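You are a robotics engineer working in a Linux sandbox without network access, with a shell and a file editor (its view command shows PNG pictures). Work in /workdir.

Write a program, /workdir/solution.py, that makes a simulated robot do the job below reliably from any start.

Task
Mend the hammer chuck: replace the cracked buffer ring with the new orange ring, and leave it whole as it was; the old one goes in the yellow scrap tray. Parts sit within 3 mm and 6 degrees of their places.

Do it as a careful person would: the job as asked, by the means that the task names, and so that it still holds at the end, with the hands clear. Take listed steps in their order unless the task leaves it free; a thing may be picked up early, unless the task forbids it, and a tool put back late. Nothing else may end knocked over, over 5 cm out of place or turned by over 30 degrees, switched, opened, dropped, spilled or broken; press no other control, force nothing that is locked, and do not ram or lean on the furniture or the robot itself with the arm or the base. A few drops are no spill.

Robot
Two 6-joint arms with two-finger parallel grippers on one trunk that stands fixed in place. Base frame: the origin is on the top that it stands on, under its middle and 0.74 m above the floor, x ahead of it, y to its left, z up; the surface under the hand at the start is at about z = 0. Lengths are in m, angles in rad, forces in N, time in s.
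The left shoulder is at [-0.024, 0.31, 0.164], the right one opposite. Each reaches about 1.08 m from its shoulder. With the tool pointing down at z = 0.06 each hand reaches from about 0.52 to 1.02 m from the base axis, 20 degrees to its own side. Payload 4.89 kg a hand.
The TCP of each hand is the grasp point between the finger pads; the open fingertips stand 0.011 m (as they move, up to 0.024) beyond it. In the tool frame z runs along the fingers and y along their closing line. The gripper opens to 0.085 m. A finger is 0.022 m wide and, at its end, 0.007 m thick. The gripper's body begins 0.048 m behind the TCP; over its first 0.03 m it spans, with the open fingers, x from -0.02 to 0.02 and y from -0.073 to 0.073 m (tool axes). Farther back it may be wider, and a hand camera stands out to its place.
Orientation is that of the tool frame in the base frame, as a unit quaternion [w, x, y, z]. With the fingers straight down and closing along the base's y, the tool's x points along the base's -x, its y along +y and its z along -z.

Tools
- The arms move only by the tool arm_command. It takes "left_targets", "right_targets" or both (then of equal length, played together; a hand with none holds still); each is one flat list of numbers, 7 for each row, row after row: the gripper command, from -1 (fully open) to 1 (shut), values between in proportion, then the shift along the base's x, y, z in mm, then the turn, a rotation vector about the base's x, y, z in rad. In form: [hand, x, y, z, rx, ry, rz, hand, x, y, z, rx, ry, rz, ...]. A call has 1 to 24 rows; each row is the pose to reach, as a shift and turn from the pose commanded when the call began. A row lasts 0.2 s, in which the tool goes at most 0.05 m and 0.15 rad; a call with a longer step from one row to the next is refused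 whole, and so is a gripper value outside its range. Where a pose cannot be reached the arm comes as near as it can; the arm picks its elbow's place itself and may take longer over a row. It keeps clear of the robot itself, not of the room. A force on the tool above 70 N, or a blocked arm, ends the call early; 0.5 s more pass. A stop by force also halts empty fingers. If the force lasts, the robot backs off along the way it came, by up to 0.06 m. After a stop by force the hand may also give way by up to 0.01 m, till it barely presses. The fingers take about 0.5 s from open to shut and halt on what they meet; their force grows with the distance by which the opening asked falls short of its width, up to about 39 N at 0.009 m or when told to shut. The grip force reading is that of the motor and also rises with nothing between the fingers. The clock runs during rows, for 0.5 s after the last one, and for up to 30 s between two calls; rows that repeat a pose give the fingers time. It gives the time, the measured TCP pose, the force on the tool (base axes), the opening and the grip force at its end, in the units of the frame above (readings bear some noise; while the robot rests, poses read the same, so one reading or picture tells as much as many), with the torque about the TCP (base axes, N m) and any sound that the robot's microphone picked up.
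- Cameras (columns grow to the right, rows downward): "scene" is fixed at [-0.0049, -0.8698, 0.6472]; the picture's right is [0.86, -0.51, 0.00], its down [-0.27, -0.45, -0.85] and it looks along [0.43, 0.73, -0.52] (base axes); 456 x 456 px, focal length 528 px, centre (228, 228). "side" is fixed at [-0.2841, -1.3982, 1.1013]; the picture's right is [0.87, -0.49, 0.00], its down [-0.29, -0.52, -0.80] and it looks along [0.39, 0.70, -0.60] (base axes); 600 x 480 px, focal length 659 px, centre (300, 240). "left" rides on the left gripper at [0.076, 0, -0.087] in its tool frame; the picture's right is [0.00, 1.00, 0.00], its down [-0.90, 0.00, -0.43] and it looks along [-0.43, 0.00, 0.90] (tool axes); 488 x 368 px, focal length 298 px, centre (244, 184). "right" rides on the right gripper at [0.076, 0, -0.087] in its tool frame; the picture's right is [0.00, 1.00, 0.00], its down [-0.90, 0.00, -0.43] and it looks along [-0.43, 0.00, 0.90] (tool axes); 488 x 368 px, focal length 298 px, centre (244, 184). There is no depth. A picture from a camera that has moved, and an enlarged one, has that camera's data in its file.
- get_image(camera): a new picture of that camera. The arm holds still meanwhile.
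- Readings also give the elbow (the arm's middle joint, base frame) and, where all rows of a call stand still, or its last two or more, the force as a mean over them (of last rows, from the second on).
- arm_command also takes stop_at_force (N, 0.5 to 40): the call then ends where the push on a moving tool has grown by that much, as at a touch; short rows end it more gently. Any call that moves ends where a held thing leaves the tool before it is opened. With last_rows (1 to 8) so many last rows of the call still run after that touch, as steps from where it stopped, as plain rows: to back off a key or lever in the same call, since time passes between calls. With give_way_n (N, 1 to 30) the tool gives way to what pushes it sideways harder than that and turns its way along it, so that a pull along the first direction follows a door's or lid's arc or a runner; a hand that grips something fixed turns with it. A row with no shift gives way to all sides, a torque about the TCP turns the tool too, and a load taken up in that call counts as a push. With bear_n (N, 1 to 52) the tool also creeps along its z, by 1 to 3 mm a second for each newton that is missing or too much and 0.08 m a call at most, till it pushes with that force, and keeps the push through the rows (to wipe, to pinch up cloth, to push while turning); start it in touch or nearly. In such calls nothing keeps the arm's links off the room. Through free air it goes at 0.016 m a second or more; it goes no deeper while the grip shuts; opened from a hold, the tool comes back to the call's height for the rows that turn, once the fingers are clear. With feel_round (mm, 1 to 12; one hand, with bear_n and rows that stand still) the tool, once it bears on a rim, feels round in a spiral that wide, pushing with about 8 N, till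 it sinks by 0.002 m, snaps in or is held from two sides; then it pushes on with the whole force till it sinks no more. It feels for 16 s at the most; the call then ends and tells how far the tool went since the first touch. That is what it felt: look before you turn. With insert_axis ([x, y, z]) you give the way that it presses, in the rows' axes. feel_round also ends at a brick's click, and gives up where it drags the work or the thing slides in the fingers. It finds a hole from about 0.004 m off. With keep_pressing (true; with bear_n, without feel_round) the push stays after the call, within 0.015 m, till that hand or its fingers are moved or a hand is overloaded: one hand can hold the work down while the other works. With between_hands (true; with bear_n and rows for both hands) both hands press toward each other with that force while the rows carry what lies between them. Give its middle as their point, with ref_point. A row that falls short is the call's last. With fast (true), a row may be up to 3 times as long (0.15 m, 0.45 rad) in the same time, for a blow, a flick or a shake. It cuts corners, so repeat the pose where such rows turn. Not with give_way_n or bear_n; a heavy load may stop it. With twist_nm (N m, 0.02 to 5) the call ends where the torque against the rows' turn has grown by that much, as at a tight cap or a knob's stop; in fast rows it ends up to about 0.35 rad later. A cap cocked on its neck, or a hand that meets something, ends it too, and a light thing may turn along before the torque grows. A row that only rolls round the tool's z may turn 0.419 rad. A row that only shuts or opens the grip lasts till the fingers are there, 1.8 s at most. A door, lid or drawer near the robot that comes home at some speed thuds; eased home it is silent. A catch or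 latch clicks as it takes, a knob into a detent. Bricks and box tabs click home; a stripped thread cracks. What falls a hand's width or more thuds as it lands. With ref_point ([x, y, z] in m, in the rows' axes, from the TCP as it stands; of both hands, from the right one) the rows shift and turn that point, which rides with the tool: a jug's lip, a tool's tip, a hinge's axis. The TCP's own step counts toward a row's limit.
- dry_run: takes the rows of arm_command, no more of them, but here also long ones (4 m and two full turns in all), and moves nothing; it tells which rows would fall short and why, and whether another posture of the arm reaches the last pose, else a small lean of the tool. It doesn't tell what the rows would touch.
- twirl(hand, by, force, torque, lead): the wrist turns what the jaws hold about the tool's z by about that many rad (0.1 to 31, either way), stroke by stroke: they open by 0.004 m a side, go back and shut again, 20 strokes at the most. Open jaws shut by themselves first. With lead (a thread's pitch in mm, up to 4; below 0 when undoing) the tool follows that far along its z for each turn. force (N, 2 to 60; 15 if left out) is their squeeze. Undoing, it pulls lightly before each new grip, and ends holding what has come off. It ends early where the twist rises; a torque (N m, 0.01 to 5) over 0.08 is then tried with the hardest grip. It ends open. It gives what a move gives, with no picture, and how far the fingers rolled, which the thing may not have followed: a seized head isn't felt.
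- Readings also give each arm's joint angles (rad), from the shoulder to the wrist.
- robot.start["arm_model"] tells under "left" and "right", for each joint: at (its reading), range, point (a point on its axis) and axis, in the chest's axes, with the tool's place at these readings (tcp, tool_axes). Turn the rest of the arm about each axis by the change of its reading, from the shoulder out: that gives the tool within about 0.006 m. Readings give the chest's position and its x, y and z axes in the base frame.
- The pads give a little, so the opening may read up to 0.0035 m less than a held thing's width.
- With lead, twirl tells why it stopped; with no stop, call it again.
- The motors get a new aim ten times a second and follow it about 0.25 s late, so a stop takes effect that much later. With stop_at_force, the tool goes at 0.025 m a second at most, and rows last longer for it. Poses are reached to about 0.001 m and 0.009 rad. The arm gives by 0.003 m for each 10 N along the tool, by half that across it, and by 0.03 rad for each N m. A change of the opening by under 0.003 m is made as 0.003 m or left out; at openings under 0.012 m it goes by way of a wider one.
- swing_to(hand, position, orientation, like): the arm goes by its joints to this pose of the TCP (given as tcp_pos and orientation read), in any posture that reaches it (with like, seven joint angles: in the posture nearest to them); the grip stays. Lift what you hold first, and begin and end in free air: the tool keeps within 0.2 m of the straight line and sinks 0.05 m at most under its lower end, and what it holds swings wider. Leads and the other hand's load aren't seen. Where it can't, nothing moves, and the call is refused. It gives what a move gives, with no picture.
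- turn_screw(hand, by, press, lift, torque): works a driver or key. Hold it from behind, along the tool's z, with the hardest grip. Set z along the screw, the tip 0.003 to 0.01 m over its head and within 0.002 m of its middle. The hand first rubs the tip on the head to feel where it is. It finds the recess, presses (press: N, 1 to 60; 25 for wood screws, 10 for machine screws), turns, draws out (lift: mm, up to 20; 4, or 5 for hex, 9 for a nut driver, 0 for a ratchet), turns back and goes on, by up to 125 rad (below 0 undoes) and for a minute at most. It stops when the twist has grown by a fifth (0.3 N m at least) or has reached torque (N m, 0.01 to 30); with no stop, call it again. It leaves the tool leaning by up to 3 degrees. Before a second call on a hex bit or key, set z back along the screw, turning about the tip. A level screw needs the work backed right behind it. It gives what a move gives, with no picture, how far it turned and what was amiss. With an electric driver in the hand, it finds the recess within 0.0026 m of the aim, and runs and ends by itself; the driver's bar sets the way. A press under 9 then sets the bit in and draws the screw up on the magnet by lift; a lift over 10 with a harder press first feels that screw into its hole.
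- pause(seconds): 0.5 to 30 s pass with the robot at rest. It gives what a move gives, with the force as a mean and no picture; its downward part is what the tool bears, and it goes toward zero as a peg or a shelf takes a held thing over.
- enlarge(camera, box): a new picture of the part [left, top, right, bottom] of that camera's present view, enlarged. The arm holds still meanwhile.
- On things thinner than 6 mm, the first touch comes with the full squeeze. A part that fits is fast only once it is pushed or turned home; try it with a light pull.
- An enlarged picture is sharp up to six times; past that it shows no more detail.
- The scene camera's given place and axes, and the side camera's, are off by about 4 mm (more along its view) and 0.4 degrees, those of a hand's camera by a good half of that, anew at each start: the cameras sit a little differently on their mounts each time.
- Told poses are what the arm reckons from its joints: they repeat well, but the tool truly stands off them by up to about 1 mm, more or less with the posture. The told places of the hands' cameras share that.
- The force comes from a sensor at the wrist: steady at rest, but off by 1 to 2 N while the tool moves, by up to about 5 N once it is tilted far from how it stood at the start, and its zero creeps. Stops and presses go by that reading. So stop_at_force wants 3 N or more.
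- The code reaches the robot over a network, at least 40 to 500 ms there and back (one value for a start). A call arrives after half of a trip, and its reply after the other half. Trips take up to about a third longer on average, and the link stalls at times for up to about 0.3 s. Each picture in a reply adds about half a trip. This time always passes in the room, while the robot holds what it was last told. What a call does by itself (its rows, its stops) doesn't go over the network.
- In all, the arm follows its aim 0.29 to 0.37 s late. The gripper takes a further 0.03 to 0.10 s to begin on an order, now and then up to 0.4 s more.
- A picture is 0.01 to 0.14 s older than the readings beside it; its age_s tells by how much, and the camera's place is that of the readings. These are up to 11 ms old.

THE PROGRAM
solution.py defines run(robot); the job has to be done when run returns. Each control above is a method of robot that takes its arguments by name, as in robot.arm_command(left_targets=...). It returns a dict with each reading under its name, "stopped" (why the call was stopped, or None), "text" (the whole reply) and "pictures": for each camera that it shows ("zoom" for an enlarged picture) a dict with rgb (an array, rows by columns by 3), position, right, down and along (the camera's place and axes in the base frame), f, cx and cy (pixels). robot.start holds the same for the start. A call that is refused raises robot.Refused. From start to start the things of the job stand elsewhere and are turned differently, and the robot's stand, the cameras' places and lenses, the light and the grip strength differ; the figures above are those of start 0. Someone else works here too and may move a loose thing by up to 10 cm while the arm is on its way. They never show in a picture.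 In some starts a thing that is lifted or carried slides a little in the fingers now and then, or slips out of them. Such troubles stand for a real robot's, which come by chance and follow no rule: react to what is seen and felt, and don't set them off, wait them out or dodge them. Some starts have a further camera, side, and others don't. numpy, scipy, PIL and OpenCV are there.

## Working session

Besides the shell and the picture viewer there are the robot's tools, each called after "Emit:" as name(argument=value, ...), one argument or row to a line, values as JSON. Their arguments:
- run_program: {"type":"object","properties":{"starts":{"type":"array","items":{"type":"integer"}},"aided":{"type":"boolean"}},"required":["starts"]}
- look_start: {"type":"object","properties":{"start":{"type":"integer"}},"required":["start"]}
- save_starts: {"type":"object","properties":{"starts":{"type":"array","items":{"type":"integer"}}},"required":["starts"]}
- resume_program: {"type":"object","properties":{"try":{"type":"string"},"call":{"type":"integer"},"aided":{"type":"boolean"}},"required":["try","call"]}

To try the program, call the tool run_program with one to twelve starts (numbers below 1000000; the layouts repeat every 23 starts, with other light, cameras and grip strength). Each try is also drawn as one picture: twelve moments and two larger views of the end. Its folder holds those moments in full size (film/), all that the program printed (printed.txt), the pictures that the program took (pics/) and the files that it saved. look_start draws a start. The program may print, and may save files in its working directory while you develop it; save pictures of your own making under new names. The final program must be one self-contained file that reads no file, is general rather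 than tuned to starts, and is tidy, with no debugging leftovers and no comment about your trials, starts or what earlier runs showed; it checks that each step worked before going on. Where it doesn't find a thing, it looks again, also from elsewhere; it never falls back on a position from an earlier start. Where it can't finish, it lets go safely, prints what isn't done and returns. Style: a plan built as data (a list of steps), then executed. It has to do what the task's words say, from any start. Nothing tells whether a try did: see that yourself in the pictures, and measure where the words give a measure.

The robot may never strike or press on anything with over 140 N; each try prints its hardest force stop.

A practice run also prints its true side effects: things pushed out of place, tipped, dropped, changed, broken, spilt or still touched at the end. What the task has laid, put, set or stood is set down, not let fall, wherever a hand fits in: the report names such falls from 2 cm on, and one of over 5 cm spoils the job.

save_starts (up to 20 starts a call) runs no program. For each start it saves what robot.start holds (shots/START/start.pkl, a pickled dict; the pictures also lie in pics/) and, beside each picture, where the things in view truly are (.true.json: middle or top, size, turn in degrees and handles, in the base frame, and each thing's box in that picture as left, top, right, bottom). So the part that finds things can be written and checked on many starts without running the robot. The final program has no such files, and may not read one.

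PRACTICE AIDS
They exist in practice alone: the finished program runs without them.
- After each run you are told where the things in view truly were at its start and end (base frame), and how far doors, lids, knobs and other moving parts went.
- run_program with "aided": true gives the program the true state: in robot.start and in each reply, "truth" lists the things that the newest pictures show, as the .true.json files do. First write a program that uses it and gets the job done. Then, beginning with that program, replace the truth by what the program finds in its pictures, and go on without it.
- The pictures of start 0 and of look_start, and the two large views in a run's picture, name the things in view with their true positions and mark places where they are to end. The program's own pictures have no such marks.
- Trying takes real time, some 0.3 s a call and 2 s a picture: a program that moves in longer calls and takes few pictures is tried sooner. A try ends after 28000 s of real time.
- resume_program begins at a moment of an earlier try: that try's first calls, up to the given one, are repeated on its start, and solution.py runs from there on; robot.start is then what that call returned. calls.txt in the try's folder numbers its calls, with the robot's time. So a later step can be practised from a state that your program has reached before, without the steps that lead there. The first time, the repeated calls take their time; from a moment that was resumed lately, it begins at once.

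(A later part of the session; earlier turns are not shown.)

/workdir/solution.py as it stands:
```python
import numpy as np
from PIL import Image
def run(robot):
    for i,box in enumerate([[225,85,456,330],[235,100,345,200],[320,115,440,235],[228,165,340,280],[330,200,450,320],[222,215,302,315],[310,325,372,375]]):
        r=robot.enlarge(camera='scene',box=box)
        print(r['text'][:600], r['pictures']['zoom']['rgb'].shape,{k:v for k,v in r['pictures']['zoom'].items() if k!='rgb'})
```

Emit:
run_program(
  starts=[8],
)

```text
start 8: the program ran to its end; ended at 1 s after 7 calls; force stops 0; side effects: none; picture: runs/004_start8/film.png
truly, at the start (base frame, m): hammer nose barrel middle [0.395, -0.346, 0.064], turned -68.0 degrees; orange ring middle [0.366, -0.535, 0.007], turned 162.0 degrees; grey grip sleeve middle [0.395, -0.346, 0.083], turned -68.0 degrees; black dust cap middle [0.395, -0.346, 0.12], turned -68.0 degrees; scrap tray top [0.214, -0.406, 0.004], turned -9.0 degrees; hammer chuck leaflet middle [0.581, -0.395, 0.133], turned -88.0 degrees; upper drill shell middle [0.342, -0.032, 0.012], turned -90.0 degrees; grey terminal block middle [0.441, 0.065, 0.015], turned -90.0 degrees; drill battery middle [0.209, 0.015, 0.024], turned -90.0 degrees; green control board middle [0.441, 0.125, 0.016], turned -90.0 degrees; lower drill shell middle [0.287, 0.166, 0.018], turned -90.0 degrees; blue capacitor middle [0.441, 0.18, 0.015], turned -90.0 degrees; cordless drill leaflet middle [0.587, 0.195, 0.133], turned -90.0 degrees; drill motor middle [0.444, 0.26, 0.018], turned -90.0 degrees; yellow scrap tray middle [0.214, -0.406, 0.015], turned -9.0 degrees
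truly, at the end (base frame, m): hammer nose barrel middle [0.395, -0.346, 0.064], turned -68.0 degrees; orange ring middle [0.366, -0.535, 0.007], turned 162.0 degrees; grey grip sleeve middle [0.395, -0.346, 0.083], turned -68.0 degrees; black dust cap middle [0.395, -0.346, 0.12], turned -68.0 degrees; scrap tray top [0.214, -0.406, 0.004], turned -9.0 degrees; hammer chuck leaflet middle [0.581, -0.395, 0.133], turned -88.0 degrees; upper drill shell middle [0.342, -0.032, 0.012], turned -90.0 degrees; grey terminal block middle [0.441, 0.065, 0.015], turned -90.0 degrees; drill battery middle [0.209, 0.015, 0.024], turned -90.0 degrees; green control board middle [0.441, 0.125, 0.016], turned -90.0 degrees; lower drill shell middle [0.287, 0.166, 0.018], turned -90.0 degrees; blue capacitor middle [0.441, 0.18, 0.015], turned -90.0 degrees; cordless drill leaflet middle [0.587, 0.195, 0.133], turned -90.0 degrees; drill motor middle [0.444, 0.26, 0.018], turned -90.0 degrees; yellow scrap tray middle [0.214, -0.406, 0.015], turned -9.0 degrees
1.86 times; it has an f, cx and cy of its own (456, 456, 3) {'position': array([-0.1815, -0.7974,  0.7081]), 'right': array([ 0.6784, -0.7347,  0.    ]), 'down': array([-0.4511, -0.4165, -0.7893]), 'along': array([ 0.5799,  0.5354, -0.614 ]), 'f': 1036.1, 'cx': 31.6, 'cy': 266.2, 'age_s': 0.086}
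4.15 times; it has an f, cx and cy of its own (456, 456, 3) {'position': array([-0.1815, -0.7974,  0.7081]), 'right': array([ 0.6784, -0.7347,  0.    ]), 'down': array([-0.4511, -0.4165, -0.7893]), 'along': array([ 0.5799,  0.5354, -0.614 ]), 'f': 2307.6, 'cx': -29.0, 'cy': 551.3, 'age_s': 0.079}
3.80 times; it has an f, cx and cy of its own (456, 456, 3) {'position': array([-0.1815, -0.7974,  0.7081]), 'right': array([ 0.6784, -0.7347,  0.    ]), 'down': array([-0.4511, -0.4165, -0.7893]), 'along': array([ 0.5799,  0.5354, -0.614 ]), 'f': 2115.3, 'cx': -349.6, 'cy': 429.4, 'age_s': 0.082}
3.96 times; it has an f, cx and cy of its own (456, 456, 3) {'position': array([-0.1815, -0.7974,  0.7081]), 'right': array([ 0.6784, -0.7347,  0.    ]), 'down': array([-0.4511, -0.4165, -0.7893]), 'along': array([ 0.5799,  0.5354, -0.614 ]), 'f': 2207.3, 'cx': 5.9, 'cy': 249.8, 'age_s': 0.095}
3.80 times; it has an f, cx and cy of its own (456, 456, 3) {'position': array([-0.1815, -0.7974,  0.7081]), 'right': array([ 0.6784, -0.7347,  0.    ]), 'down': array([-0.4511, -0.4165, -0.7893]), 'along': array([ 0.5799,  0.5354, -0.614 ]), 'f': 2115.3, 'cx': -387.6, 'cy': 106.4, 'age_s': 0.098}
4.56 times; it has an f, cx and cy of its own (456, 456, 3) {'position': array([-0.1815, -0.7974,  0.7081]), 'right': array([ 0.6784, -0.7347,  0.    ]), 'down': array([-0.4511, -0.4165, -0.7893]), 'along': array([ 0.5799,  0.5354, -0.614 ]), 'f': 2538.4, 'cx': 73.0, 'cy': 59.3, 'age_s': 0.111}
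7.35 times; it has an f, cx and cy of its own (456, 456, 3) {'position': array([-0.1815, -0.7974,  0.7081]), 'right': array([ 0.6784, -0.7347,  0.    ]), 'down': array([-0.4511, -0.4165, -0.7893]), 'along': array([ 0.5799,  0.5354, -0.614 ]), 'f': 4094.1, 'cx': -603.1, 'cy': -669.3, 'age_s': 0.104}
```

```bash
cd /workdir; ls -R runs/004_start8; cat > mont.py <<'E'
import sys,glob
from PIL import Image,ImageDraw
out=sys.argv[1]; n=int(sys.argv[2]); fs=sys.argv[3:]
ims=[Image.open(f).convert('RGB') for f in fs]
w=max(i.width for i in ims);h=max(i.height for i in ims)
M=Image.new('RGB',(w*n,h*((len(ims)+n-1)//n)))
for k,(i,f) in enumerate(zip(ims,fs)):
    M.paste(i,((k%n)*w,(k//n)*h)); ImageDraw.Draw(M).text(((k%n)*w+3,(k//n)*h+3),f[-40:],fill=(255,0,255))
M.save(out)
E
python3 mont.py pics/a.png 3 $(ls runs/004_start8/pics/*zoom*.png | head -6)
```

```text
runs/004_start8:
calls.txt
film
film.png
pics
printed.txt
solution.py

runs/004_start8/film:
00_0s.png
01_0s.png
02_0s.png
03_0s.png
04_0s.png
05_0s.png
06_1s.png
07_1s.png
08_1s.png
09_1s.png
10_1s.png
11_1s.png

runs/004_start8/pics:
000_left.json
000_left.png
000_right.json
000_right.png
000_scene.json
000_scene.png
000_side.json
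000_side.png
001_zoom.json
001_zoom.png
002_zoom.json
002_zoom.png
003_zoom.json
003_zoom.png
004_zoom.json
004_zoom.png
005_zoom.json
005_zoom.png
006_zoom.json
006_zoom.png
007_zoom.json
007_zoom.png
```

View /workdir/pics/a.png

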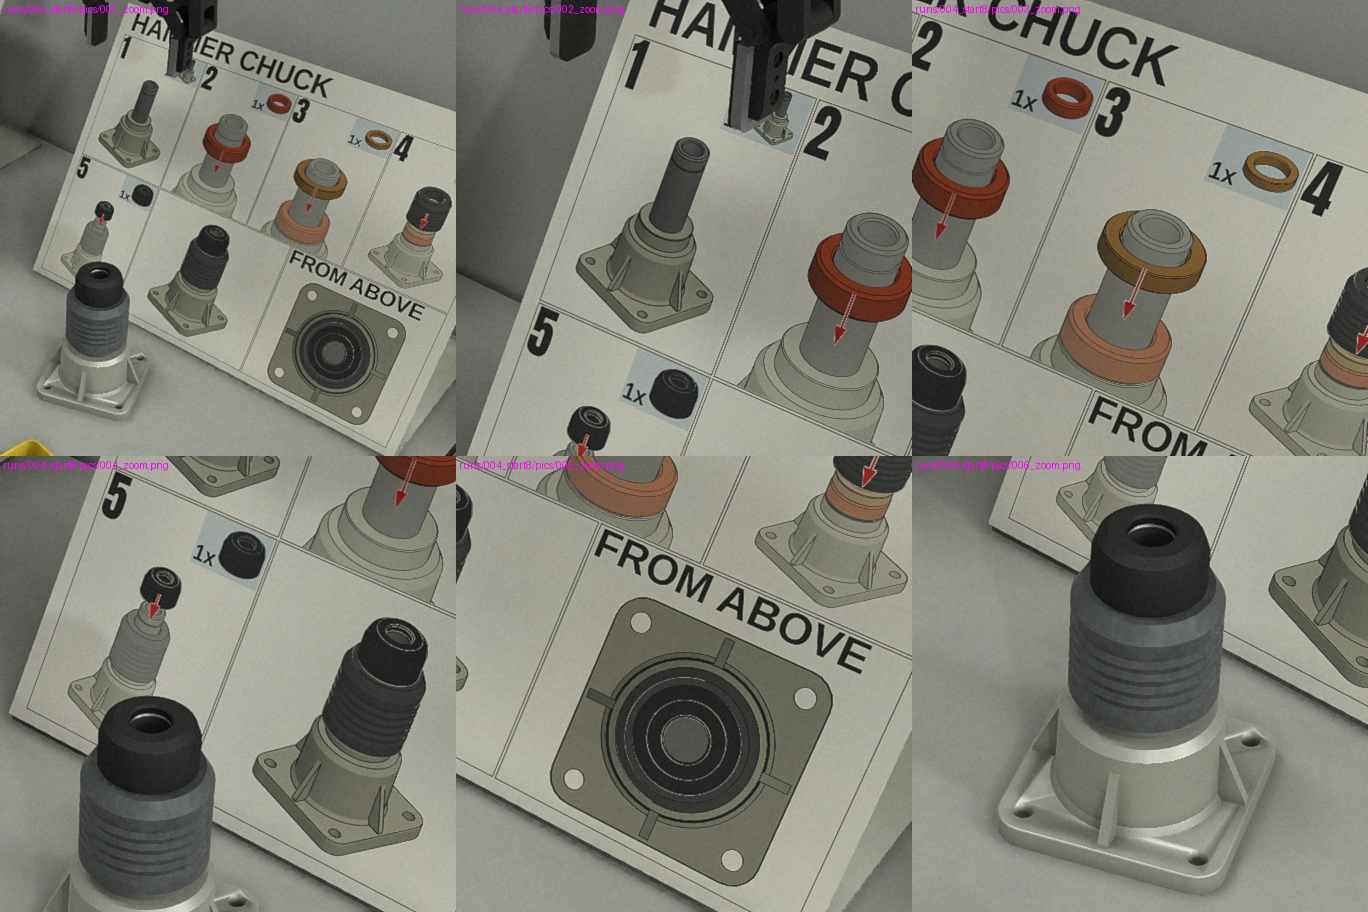

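```bash
cd /workdir; cat > base.py <<'E'
import numpy as np, json
from scipy.spatial.transform import Rotation as Rot
def down(yaw):
    return Rot.from_euler('z',yaw)*Rot.from_quat([0,1,0,0])
class Rig:
    def __init__(s,robot):
        s.robot=robot; s.r=robot.start; s.grip={h:(-1.0 if s.r[h+'_grip_width']>0.08 else 1.0) for h in('left','right')}
    def pos(s,h): return np.array(s.r[h+'_tcp_pos'])
    def rot(s,h):
        q=s.r[h+'_orientation']; return Rot.from_quat([q[1],q[2],q[3],q[0]])
    def show(s,h,tag=''):
        r=s.r; print(f"{tag} t={r['clock']} pos={r[h+'_tcp_pos']} q={r[h+'_orientation']} F={r[h+'_force']} T={r[h+'_torque']} w={r[h+'_grip_width']} gf={r[h+'_grip_force']} stop={r['stopped']}", [l for l in r['text'].split('\n') if not l.startswith(('left_','right_','chest','clock'))])
    def rows(s,h,rows,**kw):
        s.r=s.robot.arm_command(**{h+'_targets':[float(x) for row in rows for x in row]},**kw); s.grip[h]=rows[-1][0]; return s.r
    def shift(s,h,d,rv=(0,0,0),step=0.04,g=None,**kw):
        d=np.array(d,float); rv=np.array(rv,float); g=s.grip[h] if g is None else g
        n=max(1,int(np.ceil(max(np.linalg.norm(d)/step,np.linalg.norm(rv)/0.14))))
        k=(n+23)//24; n=(n+k-1)//k
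        for _ in range(k):
            s.rows(h,[[g,*(d*1000*(i+1)/n/k),*(rv*(i+1)/n/k)] for i in range(n)],**kw)
            if s.r['stopped']: break
        return s.r
    def go(s,h,p,R=None,**kw):
        rv=(R*s.rot(h).inv()).as_rotvec() if R is not None else np.zeros(3)
        return s.shift(h,np.array(p)-s.pos(h),rv,**kw)
    def jaws(s,h,w,n=2):
        g=float(np.clip(1-2*w/0.085,-1,1)); return s.rows(h,[[g,0,0,0,0,0,0]]*n)
    def truth(s,r=None):
        r=r or s.r
        return {t['name']:t for t in r.get('truth',[])}
    def tell(s,r=None):
        for n,t in s.truth(r).items():
            if any(k in n for k in('barrel','ring','sleeve','cap','washer','collar')) and 'gear' not in n and 'bearing' not in n and 'capac' not in n: print('   ',{k:v for k,v in t.items() if k!='box'})
E
cat > body.py <<'E'
def run(robot):
    g=Rig(robot); h='right'
    c=np.array(g.truth()['hammer nose barrel']['centre'])
    g.shift('left',[0,0.2,0.05]); print(g.r['text']); print(list(g.r),list(g.r['pictures']))
    g.go(h,[c[0],c[1],0.22],down(0)); g.show(h,'above'); g.tell()
    r=robot.get_image(camera='right'); print(list(r))
    g.go(h,[c[0],c[1],0.132],down(0)); g.show(h,'down')
    g.jaws(h,0.0); g.show(h,'grip'); g.tell()
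    for i in range(8):
        g.shift(h,[0,0,0.002]); g.show(h,'up%d'%i)
    r=robot.get_image(camera='scene'); g.tell(r)
    g.shift(h,[0,0,0.03]); g.show(h,'up')
    r=robot.get_image(camera='scene'); g.tell(r)
E
cat base.py body.py > solution.py
```

```text
(no output)
```

Emit:
run_program(
  starts=[0],
  aided=true,
)

```text
start 0: the program ran to its end; ended at 22 s after 16 calls; force stops 0; side effects: th cap is still touched; picture: runs/005_start0/film.png
truly, at the start (base frame, m): hammer nose barrel middle [0.394, -0.145, 0.064], turned -63.0 degrees; orange ring middle [0.321, -0.308, 0.007], turned 14.0 degrees; grey grip sleeve middle [0.394, -0.145, 0.083], turned -63.0 degrees; black dust cap middle [0.394, -0.145, 0.12], turned -63.0 degrees; scrap tray top [0.471, -0.37, 0.004], turned -90.0 degrees; hammer chuck leaflet middle [0.64, -0.2, 0.133], turned -93.0 degrees; gearbox end cover middle [0.503, -0.6, 0.008], turned -90.0 degrees; short bronze ring gear middle [0.416, -0.6, 0.007], turned -90.0 degrees; yellow scrap tray middle [0.471, -0.37, 0.015], turned -90.0 degrees; upper drill shell middle [0.392, 0.118, 0.012], turned -90.0 degrees; tall black ring gear middle [0.326, -0.6, 0.01], turned -90.0 degrees; large ball bearing middle [0.426, -0.73, 0.005], turned -90.0 degrees; gearbox housing middle [0.336, -0.72, 0.038], turned -90.0 degrees; grey terminal block middle [0.491, 0.215, 0.015], turned -90.0 degrees; drill battery middle [0.259, 0.165, 0.024], turned -90.0 degrees; green control board middle [0.491, 0.275, 0.016], turned -90.0 degrees
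truly, at the end (base frame, m): hammer nose barrel middle [0.394, -0.145, 0.064], turned -63.0 degrees; orange ring middle [0.321, -0.308, 0.007], turned 14.0 degrees; grey grip sleeve middle [0.394, -0.145, 0.083], turned -63.0 degrees; black dust cap middle [0.394, -0.145, 0.166], turned -63.0 degrees; scrap tray top [0.471, -0.37, 0.004], turned -90.0 degrees; hammer chuck leaflet middle [0.64, -0.2, 0.133], turned -93.0 degrees; yellow scrap tray middle [0.471, -0.37, 0.015], turned -90.0 degrees; upper drill shell middle [0.392, 0.118, 0.012], turned -90.0 degrees; grey terminal block middle [0.491, 0.215, 0.015], turned -90.0 degrees; green control board middle [0.491, 0.275, 0.016], turned -90.0 degrees; cordless drill leaflet middle [0.637, 0.345, 0.133], turned -90.0 degrees; blue capacitor middle [0.491, 0.33, 0.015], turned -90.0 degrees; drill battery middle [0.259, 0.165, 0.024], turned -90.0 degrees; lower drill shell middle [0.337, 0.316, 0.018], turned -90.0 degrees; drill motor middle [0.494, 0.41, 0.018], turned -90.0 degrees
=None ["right joints allow a turn about the tool's z of: [2.618, -3.316]"]
up3 t=14.1 pos=[0.3944, -0.1448, 0.1402] q=[0.0, 0.002, 1.0, 0.001] F=[0.7, 0.0, -0.4] T=[0.0, 0.1, -0.01] w=0.0441 gf=38.7 stop=None ["right joints allow a turn about the tool's z of: [2.618, -3.316]"]
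up4 t=15.3 pos=[0.3943, -0.1446, 0.1422] q=[0.0, 0.002, 1.0, 0.001] F=[0.5, 0.0, -1.0] T=[0.0, 0.08, 0.0] w=0.0441 gf=38.8 stop=None ["right joints allow a turn about the tool's z of: [2.618, -3.316]"]
up5 t=16.6 pos=[0.3945, -0.1448, 0.144] q=[0.0, 0.002, 1.0, 0.001] F=[0.7, -0.2, -1.0] T=[0.02, 0.11, -0.01] w=0.0441 gf=38.5 stop=None ["right joints allow a turn about the tool's z of: [2.618, -3.316]"]
up6 t=17.8 pos=[0.3942, -0.1449, 0.1463] q=[0.0, 0.002, 1.0, 0.001] F=[0.2, -0.4, -1.5] T=[0.05, 0.04, 0.0] w=0.0441 gf=38.4 stop=None ["right joints allow a turn about the tool's z of: [2.618, -3.316]"]
up7 t=19.0 pos=[0.3942, -0.1447, 0.1482] q=[0.0, 0.002, 1.0, 0.001] F=[0.4, 0.4, -0.8] T=[-0.06, 0.08, 0.0] w=0.0441 gf=38.8 stop=None ["right joints allow a turn about the tool's z of: [2.618, -3.316]"]
    {'name': 'hammer nose barrel', 'centre': [0.394, -0.145, 0.064], 'size': [0.092, 0.092, 0.128], 'yaw': -63.0, 'tilt': 0, 'foot_top_z': [0.0, 0.128]}
    {'name': 'orange ring', 'centre': [0.321, -0.308, 0.007], 'size': [0.048, 0.048, 0.014], 'yaw': 14.0, 'tilt': 0, 'foot_top_z': [0.0, 0.014]}
    {'name': 'grey grip sleeve', 'centre': [0.394, -0.145, 0.083], 'size': [0.058, 0.058, 0.05], 'yaw': -63.0, 'tilt': 0, 'foot_top_z': [0.058, 0.108]}
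    {'name': 'black dust cap', 'centre': [0.394, -0.145, 0.136], 'size': [0.044, 0.044, 0.024], 'yaw': -63.0, 'tilt': 0, 'foot_top_z': [0.124, 0.148]}
up t=20.8 pos=[0.3942, -0.145, 0.178] q=[0.0, 0.002, 1.0, 0.001] F=[-0.3, 0.1, -0.8] T=[-0.03, -0.04, -0.01] w=0.0441 gf=38.2 stop=None ["right joints allow a turn about the tool's z of: [2.618, -3.316]"]
    {'name': 'hammer nose barrel', 'centre': [0.394, -0.145, 0.064], 'size': [0.092, 0.092, 0.128], 'yaw': -63.0, 'tilt': 0, 'foot_top_z': [0.0, 0.128]}
    {'name': 'orange ring', 'centre': [0.321, -0.308, 0.007], 'size': [0.048, 0.048, 0.014], 'yaw': 14.0, 'tilt': 0, 'foot_top_z': [0.0, 0.014]}
    {'name': 'grey grip sleeve', 'centre': [0.394, -0.145, 0.083], 'size': [0.058, 0.058, 0.05], 'yaw': -63.0, 'tilt': 0, 'foot_top_z': [0.058, 0.108]}
    {'name': 'black dust cap', 'centre': [0.394, -0.145, 0.166], 'size': [0.044, 0.044, 0.024], 'yaw': -63.0, 'tilt': 0, 'foot_top_z': [0.154, 0.178]}
```

```bash
cd /workdir; cut -c1-260 runs/005_start0/printed.txt | head -50; cat runs/005_start0/calls.txt | cut -c1-200; ls runs/005_start0/pics
```

```text
clock: 2.1
left_tcp_pos: [0.4709, 0.1381, 0.334]
left_orientation: [0.001, -0.001, 1.0, -0.001]
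left_force: [0.2, 0.5, -0.2]
left_torque: [-0.05, 0.04, -0.01]
left_grip_width: 0.0851
left_grip_force: 0.0
left_joint angles: [0.328, -0.03, 0.0, 1.634, 1.607, 1.569, 0.33]
left_elbow: [0.046, 0.4169, 0.5888]
right_tcp_pos: [0.4829, -0.5011, 0.2892]
right_orientation: [0.0, -0.001, 1.0, 0.001]
right_force: [0.0, 0.0, -0.3]
right_torque: [0.0, 0.0, 0.0]
right_grip_width: 0.0851
right_grip_force: 0.0
right_joint angles: [-0.506, -0.188, 0.0, 1.888, 1.7, 1.569, -0.508]
right_elbow: [-0.0061, -0.375, 0.5821]
left joints allow a turn about the tool's z of: [3.316, -2.618]
chest position: [0.0, 0.0, 0.1638]
chest axes: [[1.0, 0.0001, 0.0], [-0.0001, 1.0, 0.0], [0.0, 0.0, 1.0]]
['stopped', 'text', 'clock', 'left_tcp_pos', 'left_orientation', 'left_force', 'left_torque', 'left_grip_width', 'left_grip_force', 'left_joint angles', 'left_elbow', 'right_tcp_pos', 'right_orientation', 'right_force', 'right_torque', 'right_grip_width', 'rig
above t=5.3 pos=[0.3937, -0.1449, 0.2196] q=[0.0, -0.001, 1.0, -0.001] F=[-0.2, 0.0, -0.3] T=[-0.01, -0.02, 0.02] w=0.0851 gf=0.2 stop=None ["right joints allow a turn about the tool's z of: [2.618, -3.316]"]
    {'name': 'hammer nose barrel', 'centre': [0.394, -0.145, 0.064], 'size': [0.092, 0.092, 0.128], 'yaw': -63.0, 'tilt': 0, 'foot_top_z': [0.0, 0.128]}
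    {'name': 'orange ring', 'centre': [0.321, -0.308, 0.007], 'size': [0.048, 0.048, 0.014], 'yaw': 14.0, 'tilt': 0, 'foot_top_z': [0.0, 0.014]}
    {'name': 'grey grip sleeve', 'centre': [0.394, -0.145, 0.083], 'size': [0.058, 0.058, 0.05], 'yaw': -63.0, 'tilt': 0, 'foot_top_z': [0.058, 0.108]}
    {'name': 'black dust cap', 'centre': [0.394, -0.145, 0.12], 'size': [0.044, 0.044, 0.024], 'yaw': -63.0, 'tilt': 0, 'foot_top_z': [0.108, 0.132]}
['stopped', 'text', 'taken', 'truth', 'pictures']
down t=7.5 pos=[0.3943, -0.1452, 0.1325] q=[-0.001, -0.001, 1.0, 0.0] F=[0.4, 0.0, 0.1] T=[0.0, 0.04, 0.02] w=0.0851 gf=0.0 stop=None ["right joints allow a turn about the tool's z of: [2.618, -3.316]"]
grip t=9.2 pos=[0.3943, -0.1449, 0.133] q=[0.0, 0.002, 1.0, 0.001] F=[0.4, -0.1, -0.1] T=[0.01, 0.06, 0.05] w=0.0441 gf=38.6 stop=None ["right joints allow a turn about the tool's z of: [2.618, -3.316]"]
    {'name': 'hammer nose barrel', 'centre': [0.394, -0.145, 0.064], 'size': [0.092, 0.092, 0.128], 'yaw': -63.0, 'tilt': 0, 'foot_top_z': [0.0, 0.128]}
    {'name': 'orange ring', 'centre': [0.321, -0.308, 0.007], 'size': [0.048, 0.048, 0.014], 'yaw': 14.0, 'tilt': 0, 'foot_top_z': [0.0, 0.014]}
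    {'name': 'grey grip sleeve', 'centre': [0.394, -0.145, 0.083], 'size': [0.058, 0.058, 0.05], 'yaw': -63.0, 'tilt': 0, 'foot_top_z': [0.058, 0.108]}
    {'name': 'black dust cap', 'centre': [0.394, -0.145, 0.12], 'size': [0.044, 0.044, 0.024], 'yaw': -63.0, 'tilt': 0, 'foot_top_z': [0.108, 0.132]}
up0 t=10.5 pos=[0.3942, -0.1449, 0.133] q=[0.0, 0.001, 1.0, 0.001] F=[1.1, -0.3, -3.3] T=[0.03, 0.06, 0.07] w=0.0441 gf=38.1 stop=None ["right joints allow a turn about the tool's z of: [2.618, -3.316]"]
up1 t=11.7 pos=[0.3945, -0.1448, 0.1363] q=[0.0, 0.002, 1.0, 0.001] F=[0.1, 0.0, -1.2] T=[0.0, 0.02, 0.02] w=0.0441 gf=38.7 stop=None ["right joints allow a turn about the tool's z of: [2.618, -3.316]", 'heard: pop']
up2 t=12.9 pos=[0.3945, -0.145, 0.1384] q=[0.0, 0.002, 1.0, 0.001] F=[0.4, 0.0, -0.4] T=[-0.02, 0.06, 0.0] w=0.0441 gf=38.3 stop=None ["right joints allow a turn about the tool's z of: [2.618, -3.316]"]
up3 t=14.1 pos=[0.3944, -0.1448, 0.1402] q=[0.0, 0.002, 1.0, 0.001] F=[0.7, 0.0, -0.4] T=[0.0, 0.1, -0.01] w=0.0441 gf=38.7 stop=None ["right joints allow a turn about the tool's z of: [2.618, -3.316]"]
up4 t=15.3 pos=[0.3943, -0.1446, 0.1422] q=[0.0, 0.002, 1.0, 0.001] F=[0.5, 0.0, -1.0] T=[0.0, 0.08, 0.0] w=0.0441 gf=38.8 stop=None ["right joints allow a turn about the tool's z of: [2.618, -3.316]"]
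up5 t=16.6 pos=[0.3945, -0.1448, 0.144] q=[0.0, 0.002, 1.0, 0.001] F=[0.7, -0.2, -1.0] T=[0.02, 0.11, -0.01] w=0.0441 gf=38.5 stop=None ["right joints allow a turn about the tool's z of: [2.618, -3.316]"]
up6 t=17.8 pos=[0.3942, -0.1449, 0.1463] q=[0.0, 0.002, 1.0, 0.001] F=[0.2, -0.4, -1.5] T=[0.05, 0.04, 0.0] w=0.0441 gf=38.4 stop=None ["right joints allow a turn about the tool's z of: [2.618, -3.316]"]
up7 t=19.0 pos=[0.3942, -0.1447, 0.1482] q=[0.0, 0.002, 1.0, 0.001] F=[0.4, 0.4, -0.8] T=[-0.06, 0.08, 0.0] w=0.0441 gf=38.8 stop=None ["right joints allow a turn about the tool's z of: [2.618, -3.316]"]
    {'name': 'hammer nose barrel', 'centre': [0.394, -0.145, 0.064], 'size': [0.092, 0.092, 0.128], 'yaw': -63.0, 'tilt': 0, 'foot_top_z': [0.0, 0.128]}
    {'name': 'orange ring', 'centre': [0.321, -0.308, 0.007], 'size': [0.048, 0.048, 0.014], 'yaw': 14.0, 'tilt': 0, 'foot_top_z': [0.0, 0.014]}
    {'name': 'grey grip sleeve', 'centre': [0.394, -0.145, 0.083], 'size': [0.058, 0.058, 0.05], 'yaw': -63.0, 'tilt': 0, 'foot_top_z': [0.058, 0.108]}
    {'name': 'black dust cap', 'centre': [0.394, -0.145, 0.136], 'size': [0.044, 0.044, 0.024], 'yaw': -63.0, 'tilt': 0, 'foot_top_z': [0.124, 0.148]}
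up t=20.8 pos=[0.3942, -0.145, 0.178] q=[0.0, 0.002, 1.0, 0.001] F=[-0.3, 0.1, -0.8] T=[-0.03, -0.04, -0.01] w=0.0441 gf=38.2 stop=None ["right joints allow a turn about the tool's z of: [2.618, -3.316]"]
    {'name': 'hammer nose barrel', 'centre': [0.394, -0.145, 0.064], 'size': [0.092, 0.092, 0.128], 'yaw': -63.0, 'tilt': 0, 'foot_top_z': [0.0, 0.128]}
    {'name': 'orange ring', 'centre': [0.321, -0.308, 0.007], 'size': [0.048, 0.048, 0.014], 'yaw': 14.0, 'tilt': 0, 'foot_top_z': [0.0, 0.014]}
    {'name': 'grey grip sleeve', 'centre': [0.394, -0.145, 0.083], 'size': [0.058, 0.058, 0.05], 'yaw': -63.0, 'tilt': 0, 'foot_top_z': [0.058, 0.108]}
    {'name': 'black dust cap', 'centre': [0.394, -0.145, 0.166], 'size': [0.044, 0.044, 0.024], 'yaw': -63.0, 'tilt': 0, 'foot_top_z': [0.154, 0.178]}
1 2.1 s arm_command
2 5.3 s arm_command
3 5.7 s get_image
4 7.5 s arm_command
5 9.2 s arm_command
6 10.5 s arm_command
7 11.7 s arm_command
8 12.9 s arm_command
9 14.1 s arm_command
10 15.3 s arm_command
11 16.6 s arm_command
12 17.8 s arm_command
13 19.0 s arm_command
14 19.4 s get_image
15 20.8 s arm_command
16 21.2 s get_image
000_left.json
000_left.png
000_right.json
000_right.png
000_scene.json
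000_scene.png
000_side.json
000_side.png
004_right.json
004_right.png
017_scene.json
017_scene.png
019_scene.json
019_scene.png
```

View /workdir/runs/005_start0/film.png

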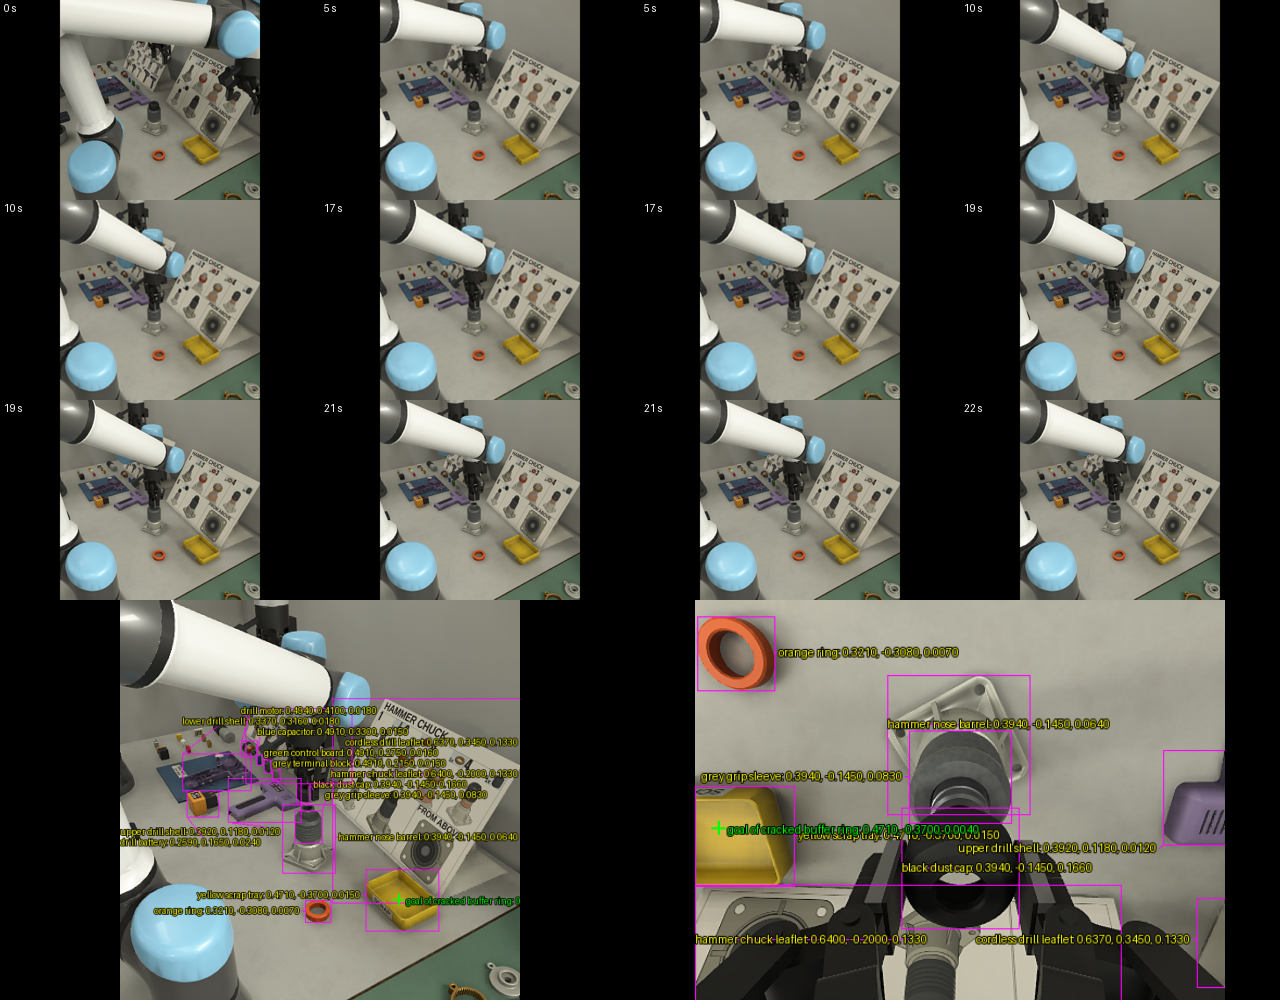

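```bash
cd /workdir; cat > body.py <<'E'
def zoomat(robot,cam,P,half):
    pic=robot.get_image(camera=cam)['pictures'][cam]
    d=np.array(P)-pic['position']; z=d@pic['along']; u=pic['cx']+pic['f']*(d@pic['right'])/z; v=pic['cy']+pic['f']*(d@pic['down'])/z; s=pic['f']*half/z
    H,W=pic['rgb'].shape[:2]
    return robot.enlarge(camera=cam,box=[int(max(0,u-s)),int(max(0,v-s)),int(min(W,u+s)),int(min(H,v+s))])
def run(robot):
    g=Rig(robot); h='right'; g.r=robot.pause(seconds=0.5)
    c=np.array([0.394,-0.145])
    g.go(h,[0.27,-0.06,0.18],down(0)); 
    g.go(h,[0.27,-0.06,0.035],down(0)); g.show(h,'pre')
    g.shift(h,[0,0,-0.02],step=0.004,stop_at_force=4); g.show(h,'touch')
    g.jaws(h,0.065); g.shift(h,[0,0,0.18]); g.jaws(h,0.085,1)
    g.go(h,[c[0]+0.03,c[1],0.19],down(0)); g.tell(zoomat(robot,'right',[*c,0.11],0.05))
    g.go(h,[c[0],c[1],0.19],down(0))
    g.go(h,[c[0],c[1],0.100],down(0)); g.show(h,'down')
    g.jaws(h,0.0); g.show(h,'grip')
    for i in range(3):
        g.shift(h,[0,0,0.002]); g.show(h,'up%d'%i)
    g.shift(h,[0,0,0.09],step=0.02); g.show(h,'up')
    g.tell(zoomat(robot,'scene',[*c,0.11],0.08))
    g.go(h,[0.27,-0.16,0.20],down(0)); 
    g.go(h,[0.27,-0.16,0.052],down(0)); g.show(h,'pre')
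    g.shift(h,[0,0,-0.02],step=0.004,stop_at_force=4); g.show(h,'touch')
    g.jaws(h,0.085); g.shift(h,[0,0,0.15])
    g.go(h,[c[0],c[1],0.18],down(0)); g.tell(zoomat(robot,'right',[*c,0.09],0.06))
    g.tell(zoomat(robot,'scene',[*c,0.09],0.06))
E
cat base.py body.py > solution.py
```

```text
(no output)
```

Emit:
resume_program(
  try="runs/005_start0",
  call=16,
  aided=true,
)

```text
start 0: the program ran to its end; ended at 62 s after 29 calls; force stops 0; side effects: none; picture: runs/006_start0/film.png
truly, at the start (base frame, m): hammer nose barrel middle [0.394, -0.145, 0.064], turned -63.0 degrees; orange ring middle [0.321, -0.308, 0.007], turned 14.0 degrees; grey grip sleeve middle [0.394, -0.145, 0.083], turned -63.0 degrees; black dust cap middle [0.394, -0.145, 0.12], turned -63.0 degrees; scrap tray top [0.471, -0.37, 0.004], turned -90.0 degrees; hammer chuck leaflet middle [0.64, -0.2, 0.133], turned -93.0 degrees; gearbox end cover middle [0.503, -0.6, 0.008], turned -90.0 degrees; short bronze ring gear middle [0.416, -0.6, 0.007], turned -90.0 degrees; yellow scrap tray middle [0.471, -0.37, 0.015], turned -90.0 degrees; upper drill shell middle [0.392, 0.118, 0.012], turned -90.0 degrees; tall black ring gear middle [0.326, -0.6, 0.01], turned -90.0 degrees; large ball bearing middle [0.426, -0.73, 0.005], turned -90.0 degrees; gearbox housing middle [0.336, -0.72, 0.038], turned -90.0 degrees; grey terminal block middle [0.491, 0.215, 0.015], turned -90.0 degrees; drill battery middle [0.259, 0.165, 0.024], turned -90.0 degrees; green control board middle [0.491, 0.275, 0.016], turned -90.0 degrees
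truly, at the end (base frame, m): hammer nose barrel middle [0.394, -0.145, 0.064], turned -63.0 degrees; orange ring middle [0.321, -0.308, 0.007], turned 14.0 degrees; bronze stop ring middle [0.394, -0.145, 0.081], turned -63.0 degrees; grey grip sleeve middle [0.269, -0.16, 0.025], turned -62.0 degrees; black dust cap middle [0.27, -0.06, 0.012], turned -63.0 degrees; cracked buffer ring middle [0.394, -0.145, 0.069], turned -63.0 degrees; scrap tray top [0.471, -0.37, 0.004], turned -90.0 degrees; hammer chuck leaflet middle [0.64, -0.2, 0.133], turned -93.0 degrees; yellow scrap tray middle [0.471, -0.37, 0.015], turned -90.0 degrees; upper drill shell middle [0.392, 0.118, 0.012], turned -90.0 degrees; grey terminal block middle [0.491, 0.215, 0.015], turned -90.0 degrees; green control board middle [0.491, 0.275, 0.016], turned -90.0 degrees; cordless drill leaflet middle [0.637, 0.345, 0.133], turned -90.0 degrees; blue capacitor middle [0.491, 0.33, 0.015], turned -90.0 degrees; drill battery middle [0.259, 0.165, 0.024], turned -90.0 degrees; lower drill shell middle [0.337, 0.316, 0.018], turned -90.0 degrees
21] q=[0.0, -0.002, 1.0, 0.002] F=[0.5, 0.2, -0.8] T=[-0.03, 0.06, 0.01] w=0.058 gf=38.7 stop=None ["right joints allow a turn about the tool's z of: [2.443, -3.491]"]
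touch t=54.3 pos=[0.2701, -0.1598, 0.0423] q=[0.0, -0.002, 1.0, 0.001] F=[0.5, -0.3, 0.6] T=[0.01, 0.02, 0.01] w=0.058 gf=38.5 stop=stopped in row 5 (right hand): the force on the tool changed by as much as was asked; the commanded pose now lies on the row's line, as far along as the tool got ["right joints allow a turn about the tool's z of: [2.443, -3.491]", "stopped in row 5 (right hand): the force on the tool changed by as much as was asked; the commanded pose now lies on the row's line, as far along as the tool got"]
    {'name': 'hammer nose barrel', 'centre': [0.394, -0.145, 0.064], 'size': [0.092, 0.092, 0.128], 'yaw': -63.0, 'tilt': 0, 'foot_top_z': [0.0, 0.128]}
    {'name': 'orange ring', 'centre': [0.321, -0.308, 0.007], 'size': [0.048, 0.048, 0.014], 'yaw': 14.0, 'tilt': 0, 'foot_top_z': [0.0, 0.014]}
    {'name': 'bronze stop ring', 'centre': [0.394, -0.145, 0.081], 'size': [0.047, 0.047, 0.009], 'yaw': -63.0, 'tilt': 0, 'foot_top_z': [0.076, 0.085]}
    {'name': 'grey grip sleeve', 'centre': [0.269, -0.16, 0.025], 'size': [0.058, 0.058, 0.05], 'yaw': -62.0, 'tilt': 0, 'foot_top_z': [0.0, 0.05]}
    {'name': 'black dust cap', 'centre': [0.27, -0.06, 0.012], 'size': [0.044, 0.044, 0.024], 'yaw': -63.0, 'tilt': 0, 'foot_top_z': [0.0, 0.024]}
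    {'name': 'cracked buffer ring', 'centre': [0.394, -0.145, 0.069], 'size': [0.048, 0.048, 0.014], 'yaw': -63.0, 'tilt': 0, 'foot_top_z': [0.062, 0.076]}
    {'name': 'hammer nose barrel', 'centre': [0.394, -0.145, 0.064], 'size': [0.092, 0.092, 0.128], 'yaw': -63.0, 'tilt': 0, 'foot_top_z': [0.0, 0.128]}
    {'name': 'orange ring', 'centre': [0.321, -0.308, 0.007], 'size': [0.048, 0.048, 0.014], 'yaw': 14.0, 'tilt': 0, 'foot_top_z': [0.0, 0.014]}
    {'name': 'bronze stop ring', 'centre': [0.394, -0.145, 0.081], 'size': [0.047, 0.047, 0.009], 'yaw': -63.0, 'tilt': 0, 'foot_top_z': [0.076, 0.085]}
    {'name': 'grey grip sleeve', 'centre': [0.269, -0.16, 0.025], 'size': [0.058, 0.058, 0.05], 'yaw': -62.0, 'tilt': 0, 'foot_top_z': [0.0, 0.05]}
    {'name': 'black dust cap', 'centre': [0.27, -0.06, 0.012], 'size': [0.044, 0.044, 0.024], 'yaw': -63.0, 'tilt': 0, 'foot_top_z': [0.0, 0.024]}
    {'name': 'cracked buffer ring', 'centre': [0.394, -0.145, 0.069], 'size': [0.048, 0.048, 0.014], 'yaw': -63.0, 'tilt': 0, 'foot_top_z': [0.062, 0.076]}
```

```bash
cd /workdir; grep -v "{'name" runs/006_start0/printed.txt | cut -c1-190 ; python3 mont.py pics/a.png 3 $(ls runs/006_start0/pics/*.png | grep -v 000_ | tail -8); ls runs/006_start0/pics/
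```

```text
pre t=26.4 pos=[0.2702, -0.06, 0.0354] q=[-0.001, 0.003, 1.0, 0.001] F=[0.4, -0.3, -0.3] T=[0.03, 0.04, 0.01] w=0.0441 gf=38.8 stop=None ["right joints allow a turn about the tool's z of: [2
touch t=28.3 pos=[0.2706, -0.0599, 0.0246] q=[-0.001, 0.003, 1.0, 0.001] F=[0.0, -0.2, 0.8] T=[0.03, 0.0, 0.0] w=0.0441 gf=39.0 stop=stopped in row 5 (right hand): the force on the tool chan
down t=39.8 pos=[0.3952, -0.1446, 0.1] q=[-0.002, 0.002, 1.0, -0.001] F=[0.2, 0.1, -0.1] T=[-0.03, 0.04, 0.02] w=0.0851 gf=0.0 stop=None ["right joints allow a turn about the tool's z of: [2
grip t=42.1 pos=[0.395, -0.1447, 0.1003] q=[-0.002, 0.002, 1.0, -0.001] F=[0.5, 0.2, 0.3] T=[-0.04, 0.08, 0.0] w=0.058 gf=38.8 stop=None ["right joints allow a turn about the tool's z of: [2
up0 t=43.3 pos=[0.3947, -0.1447, 0.1021] q=[-0.002, 0.002, 1.0, -0.002] F=[0.3, 0.3, -1.0] T=[-0.05, 0.05, 0.0] w=0.058 gf=38.8 stop=None ["right joints allow a turn about the tool's z of: [
up1 t=44.5 pos=[0.3947, -0.1448, 0.1039] q=[-0.002, 0.002, 1.0, -0.001] F=[-0.4, -0.1, -1.1] T=[0.01, -0.07, -0.01] w=0.058 gf=39.1 stop=None ["right joints allow a turn about the tool's z o
up2 t=45.8 pos=[0.3947, -0.1447, 0.1064] q=[-0.002, 0.002, 1.0, -0.001] F=[-0.1, -0.1, -1.2] T=[0.0, -0.01, 0.01] w=0.058 gf=38.6 stop=None ["right joints allow a turn about the tool's z of:
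up t=47.8 pos=[0.3946, -0.1449, 0.1964] q=[-0.002, 0.003, 1.0, -0.002] F=[-0.3, -0.4, -1.8] T=[0.04, -0.04, 0.0] w=0.058 gf=38.8 stop=None ["right joints allow a turn about the tool's z of: 
pre t=52.5 pos=[0.2703, -0.16, 0.0521] q=[0.0, -0.002, 1.0, 0.002] F=[0.5, 0.2, -0.8] T=[-0.03, 0.06, 0.01] w=0.058 gf=38.7 stop=None ["right joints allow a turn about the tool's z of: [2.44
touch t=54.3 pos=[0.2701, -0.1598, 0.0423] q=[0.0, -0.002, 1.0, 0.001] F=[0.5, -0.3, 0.6] T=[0.01, 0.02, 0.01] w=0.058 gf=38.5 stop=stopped in row 5 (right hand): the force on the tool chang
020_scene.json
020_scene.png
031_right.json
031_right.png
032_zoom.json
032_zoom.png
042_scene.json
042_scene.png
043_zoom.json
043_zoom.png
052_right.json
052_right.png
053_zoom.json
053_zoom.png
054_scene.json
054_scene.png
055_zoom.json
055_zoom.png
```

View /workdir/pics/a.png

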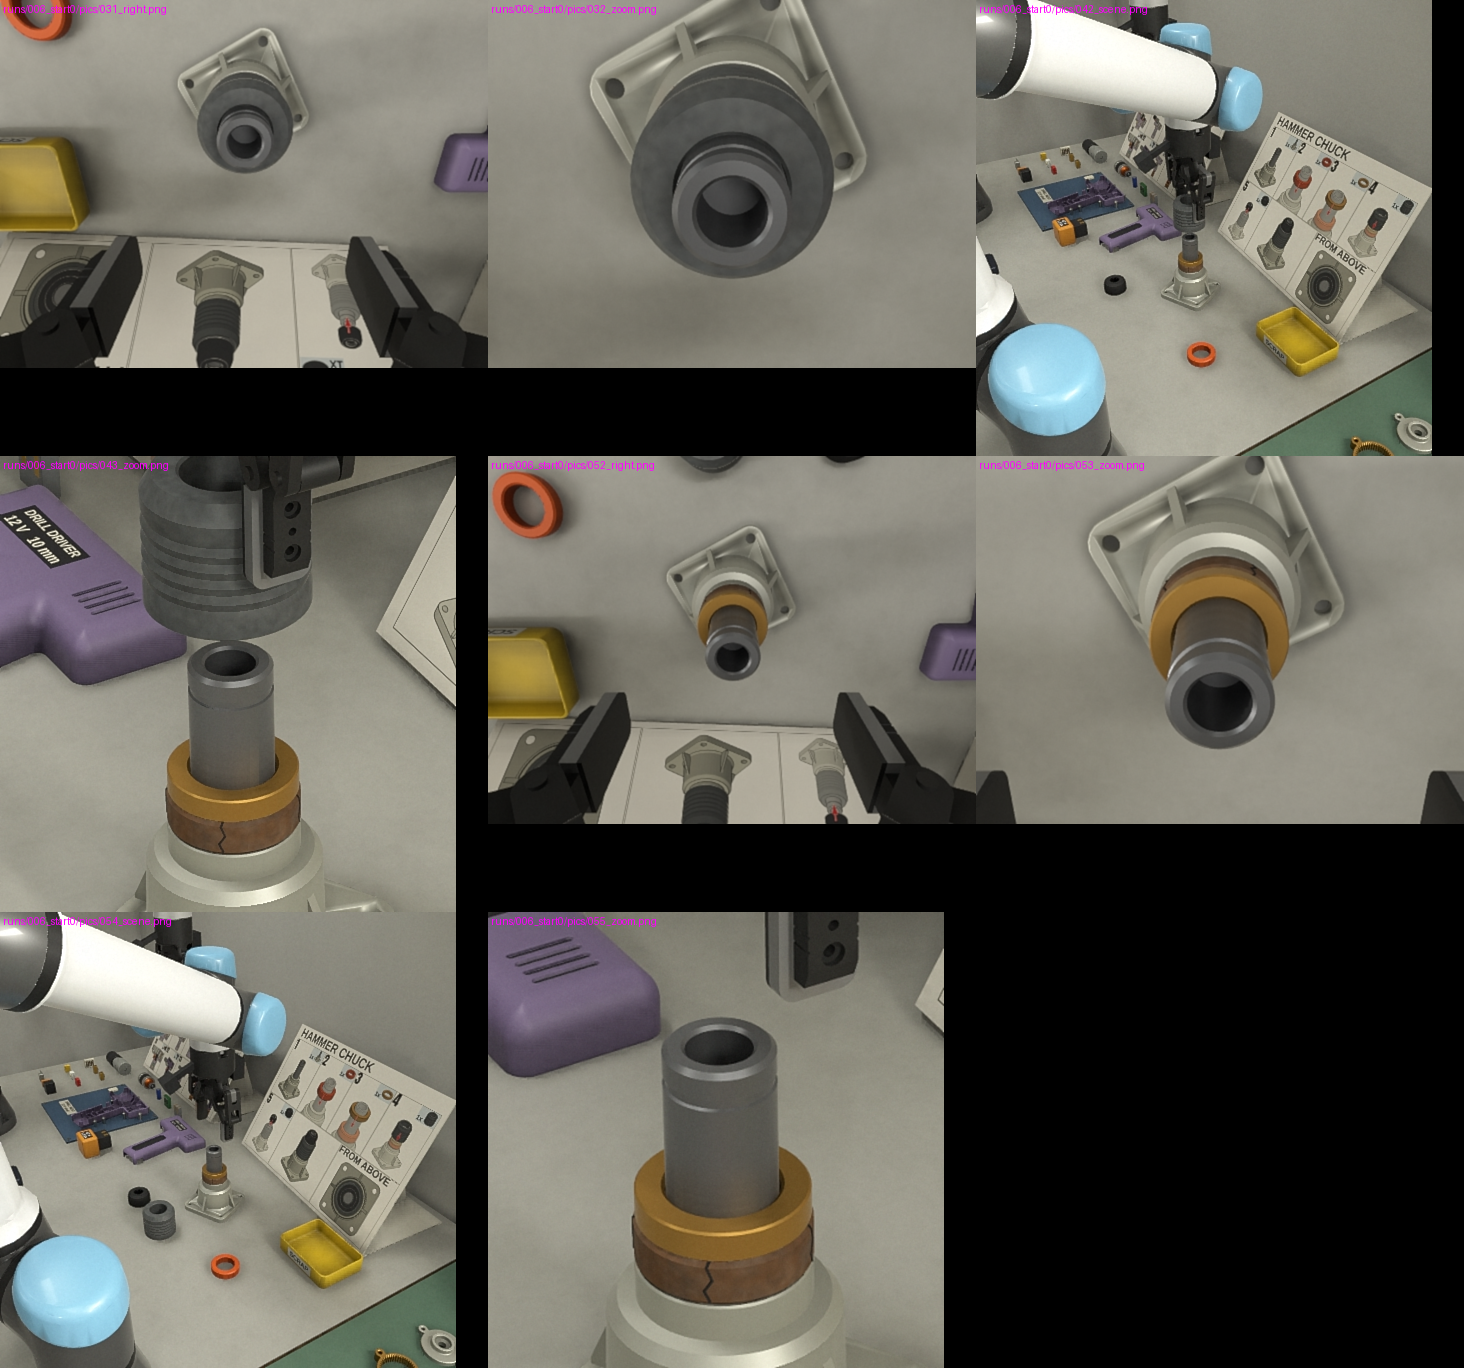

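```bash
cd /workdir; sed -i "s/, \[l for l in r\['text'\].split('\\\\n') if not l.startswith(('left_','right_','chest','clock'))\])/, [l[:150] for l in r['text'].split('\\\\n') if not l.startswith(('left_','right_','chest','clock','right joints','left joints','stopped'))])/; s/stop={r\['stopped'\]}/stop={str(r['stopped'])[:70]}/" base.py; grep -n "def show" -A1 base.py
cat >> base.py <<'E'
def zoomat(robot,cam,P,half):
    pic=robot.get_image(camera=cam)['pictures'][cam]
    d=np.array(P)-pic['position']; z=d@pic['along']; u=pic['cx']+pic['f']*(d@pic['right'])/z; v=pic['cy']+pic['f']*(d@pic['down'])/z; s=pic['f']*half/z
    H,W=pic['rgb'].shape[:2]
    return robot.enlarge(camera=cam,box=[int(max(0,u-s)),int(max(0,v-s)),int(min(W,u+s)),int(min(H,v+s))])
E
cat > body.py <<'E'
def run(robot):
    g=Rig(robot); h='right'; g.r=robot.pause(seconds=0.5)
    c=np.array([0.394,-0.145])
    g.go(h,[0.40,-0.25,0.18],down(0)); g.go(h,[0.40,-0.25,0.04],down(0))
    for w in (0.085,0.07,0.058,0.047,0.03,0.008):
        g.jaws(h,w); g.go(h,[0.40,-0.25,0.03],down(0))
        g.shift(h,[0,0,-0.024],step=0.002,stop_at_force=4); g.show(h,'touch %.3f'%w); g.shift(h,[0,0,0.015])
    g.go(h,[0.40,-0.25,0.18],down(0)); g.jaws(h,0.062)
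    g.go(h,[*c,0.18],down(0)); g.go(h,[*c,0.099],down(0)); g.show(h,'down')
    g.jaws(h,0.0); g.show(h,'grip'); zoomat(robot,'scene',[*c,0.09],0.06)
    g.shift(h,[0,0,0.07],step=0.01); g.show(h,'up'); g.tell(zoomat(robot,'right',[*c,0.14],0.05))
    g.go(h,[0.40,-0.25,0.17],down(0)); g.go(h,[0.40,-0.25,0.032],down(0))
    g.shift(h,[0,0,-0.02],step=0.002,stop_at_force=4); g.show(h,'touch'); g.jaws(h,0.062); g.shift(h,[0,0,0.15])
    g.go(h,[*c,0.18],down(0)); g.tell(zoomat(robot,'right',[*c,0.09],0.06))
    g.go(h,[*c,0.10],down(0)); g.shift(h,[0,0,-0.015],step=0.002,stop_at_force=4); g.show(h,'down')
    g.jaws(h,0.0); g.show(h,'grip'); zoomat(robot,'scene',[*c,0.09],0.06)
    g.shift(h,[0,0,0.004]); g.show(h,'up')
    g.shift(h,[0,0,0.08],step=0.01); g.show(h,'up'); g.tell(zoomat(robot,'right',[*c,0.14],0.05)); zoomat(robot,'scene',[*c,0.09],0.06)
E
cat base.py body.py > solution.py; tail -1 runs/006_start0/calls.txt
```

```text
11:    def show(s,h,tag=''):
12-        r=s.r; print(f"{tag} t={r['clock']} pos={r[h+'_tcp_pos']} q={r[h+'_orientation']} F={r[h+'_force']} T={r[h+'_torque']} w={r[h+'_grip_width']} gf={r[h+'_grip_force']} stop={str(r['stopped'])[:70]}", [l[:150] for l in r['text'].split('\n') if not l.startswith(('left_','right_','chest','clock','right joints','left joints','stopped'))])
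45 61.5 s enlarge
```

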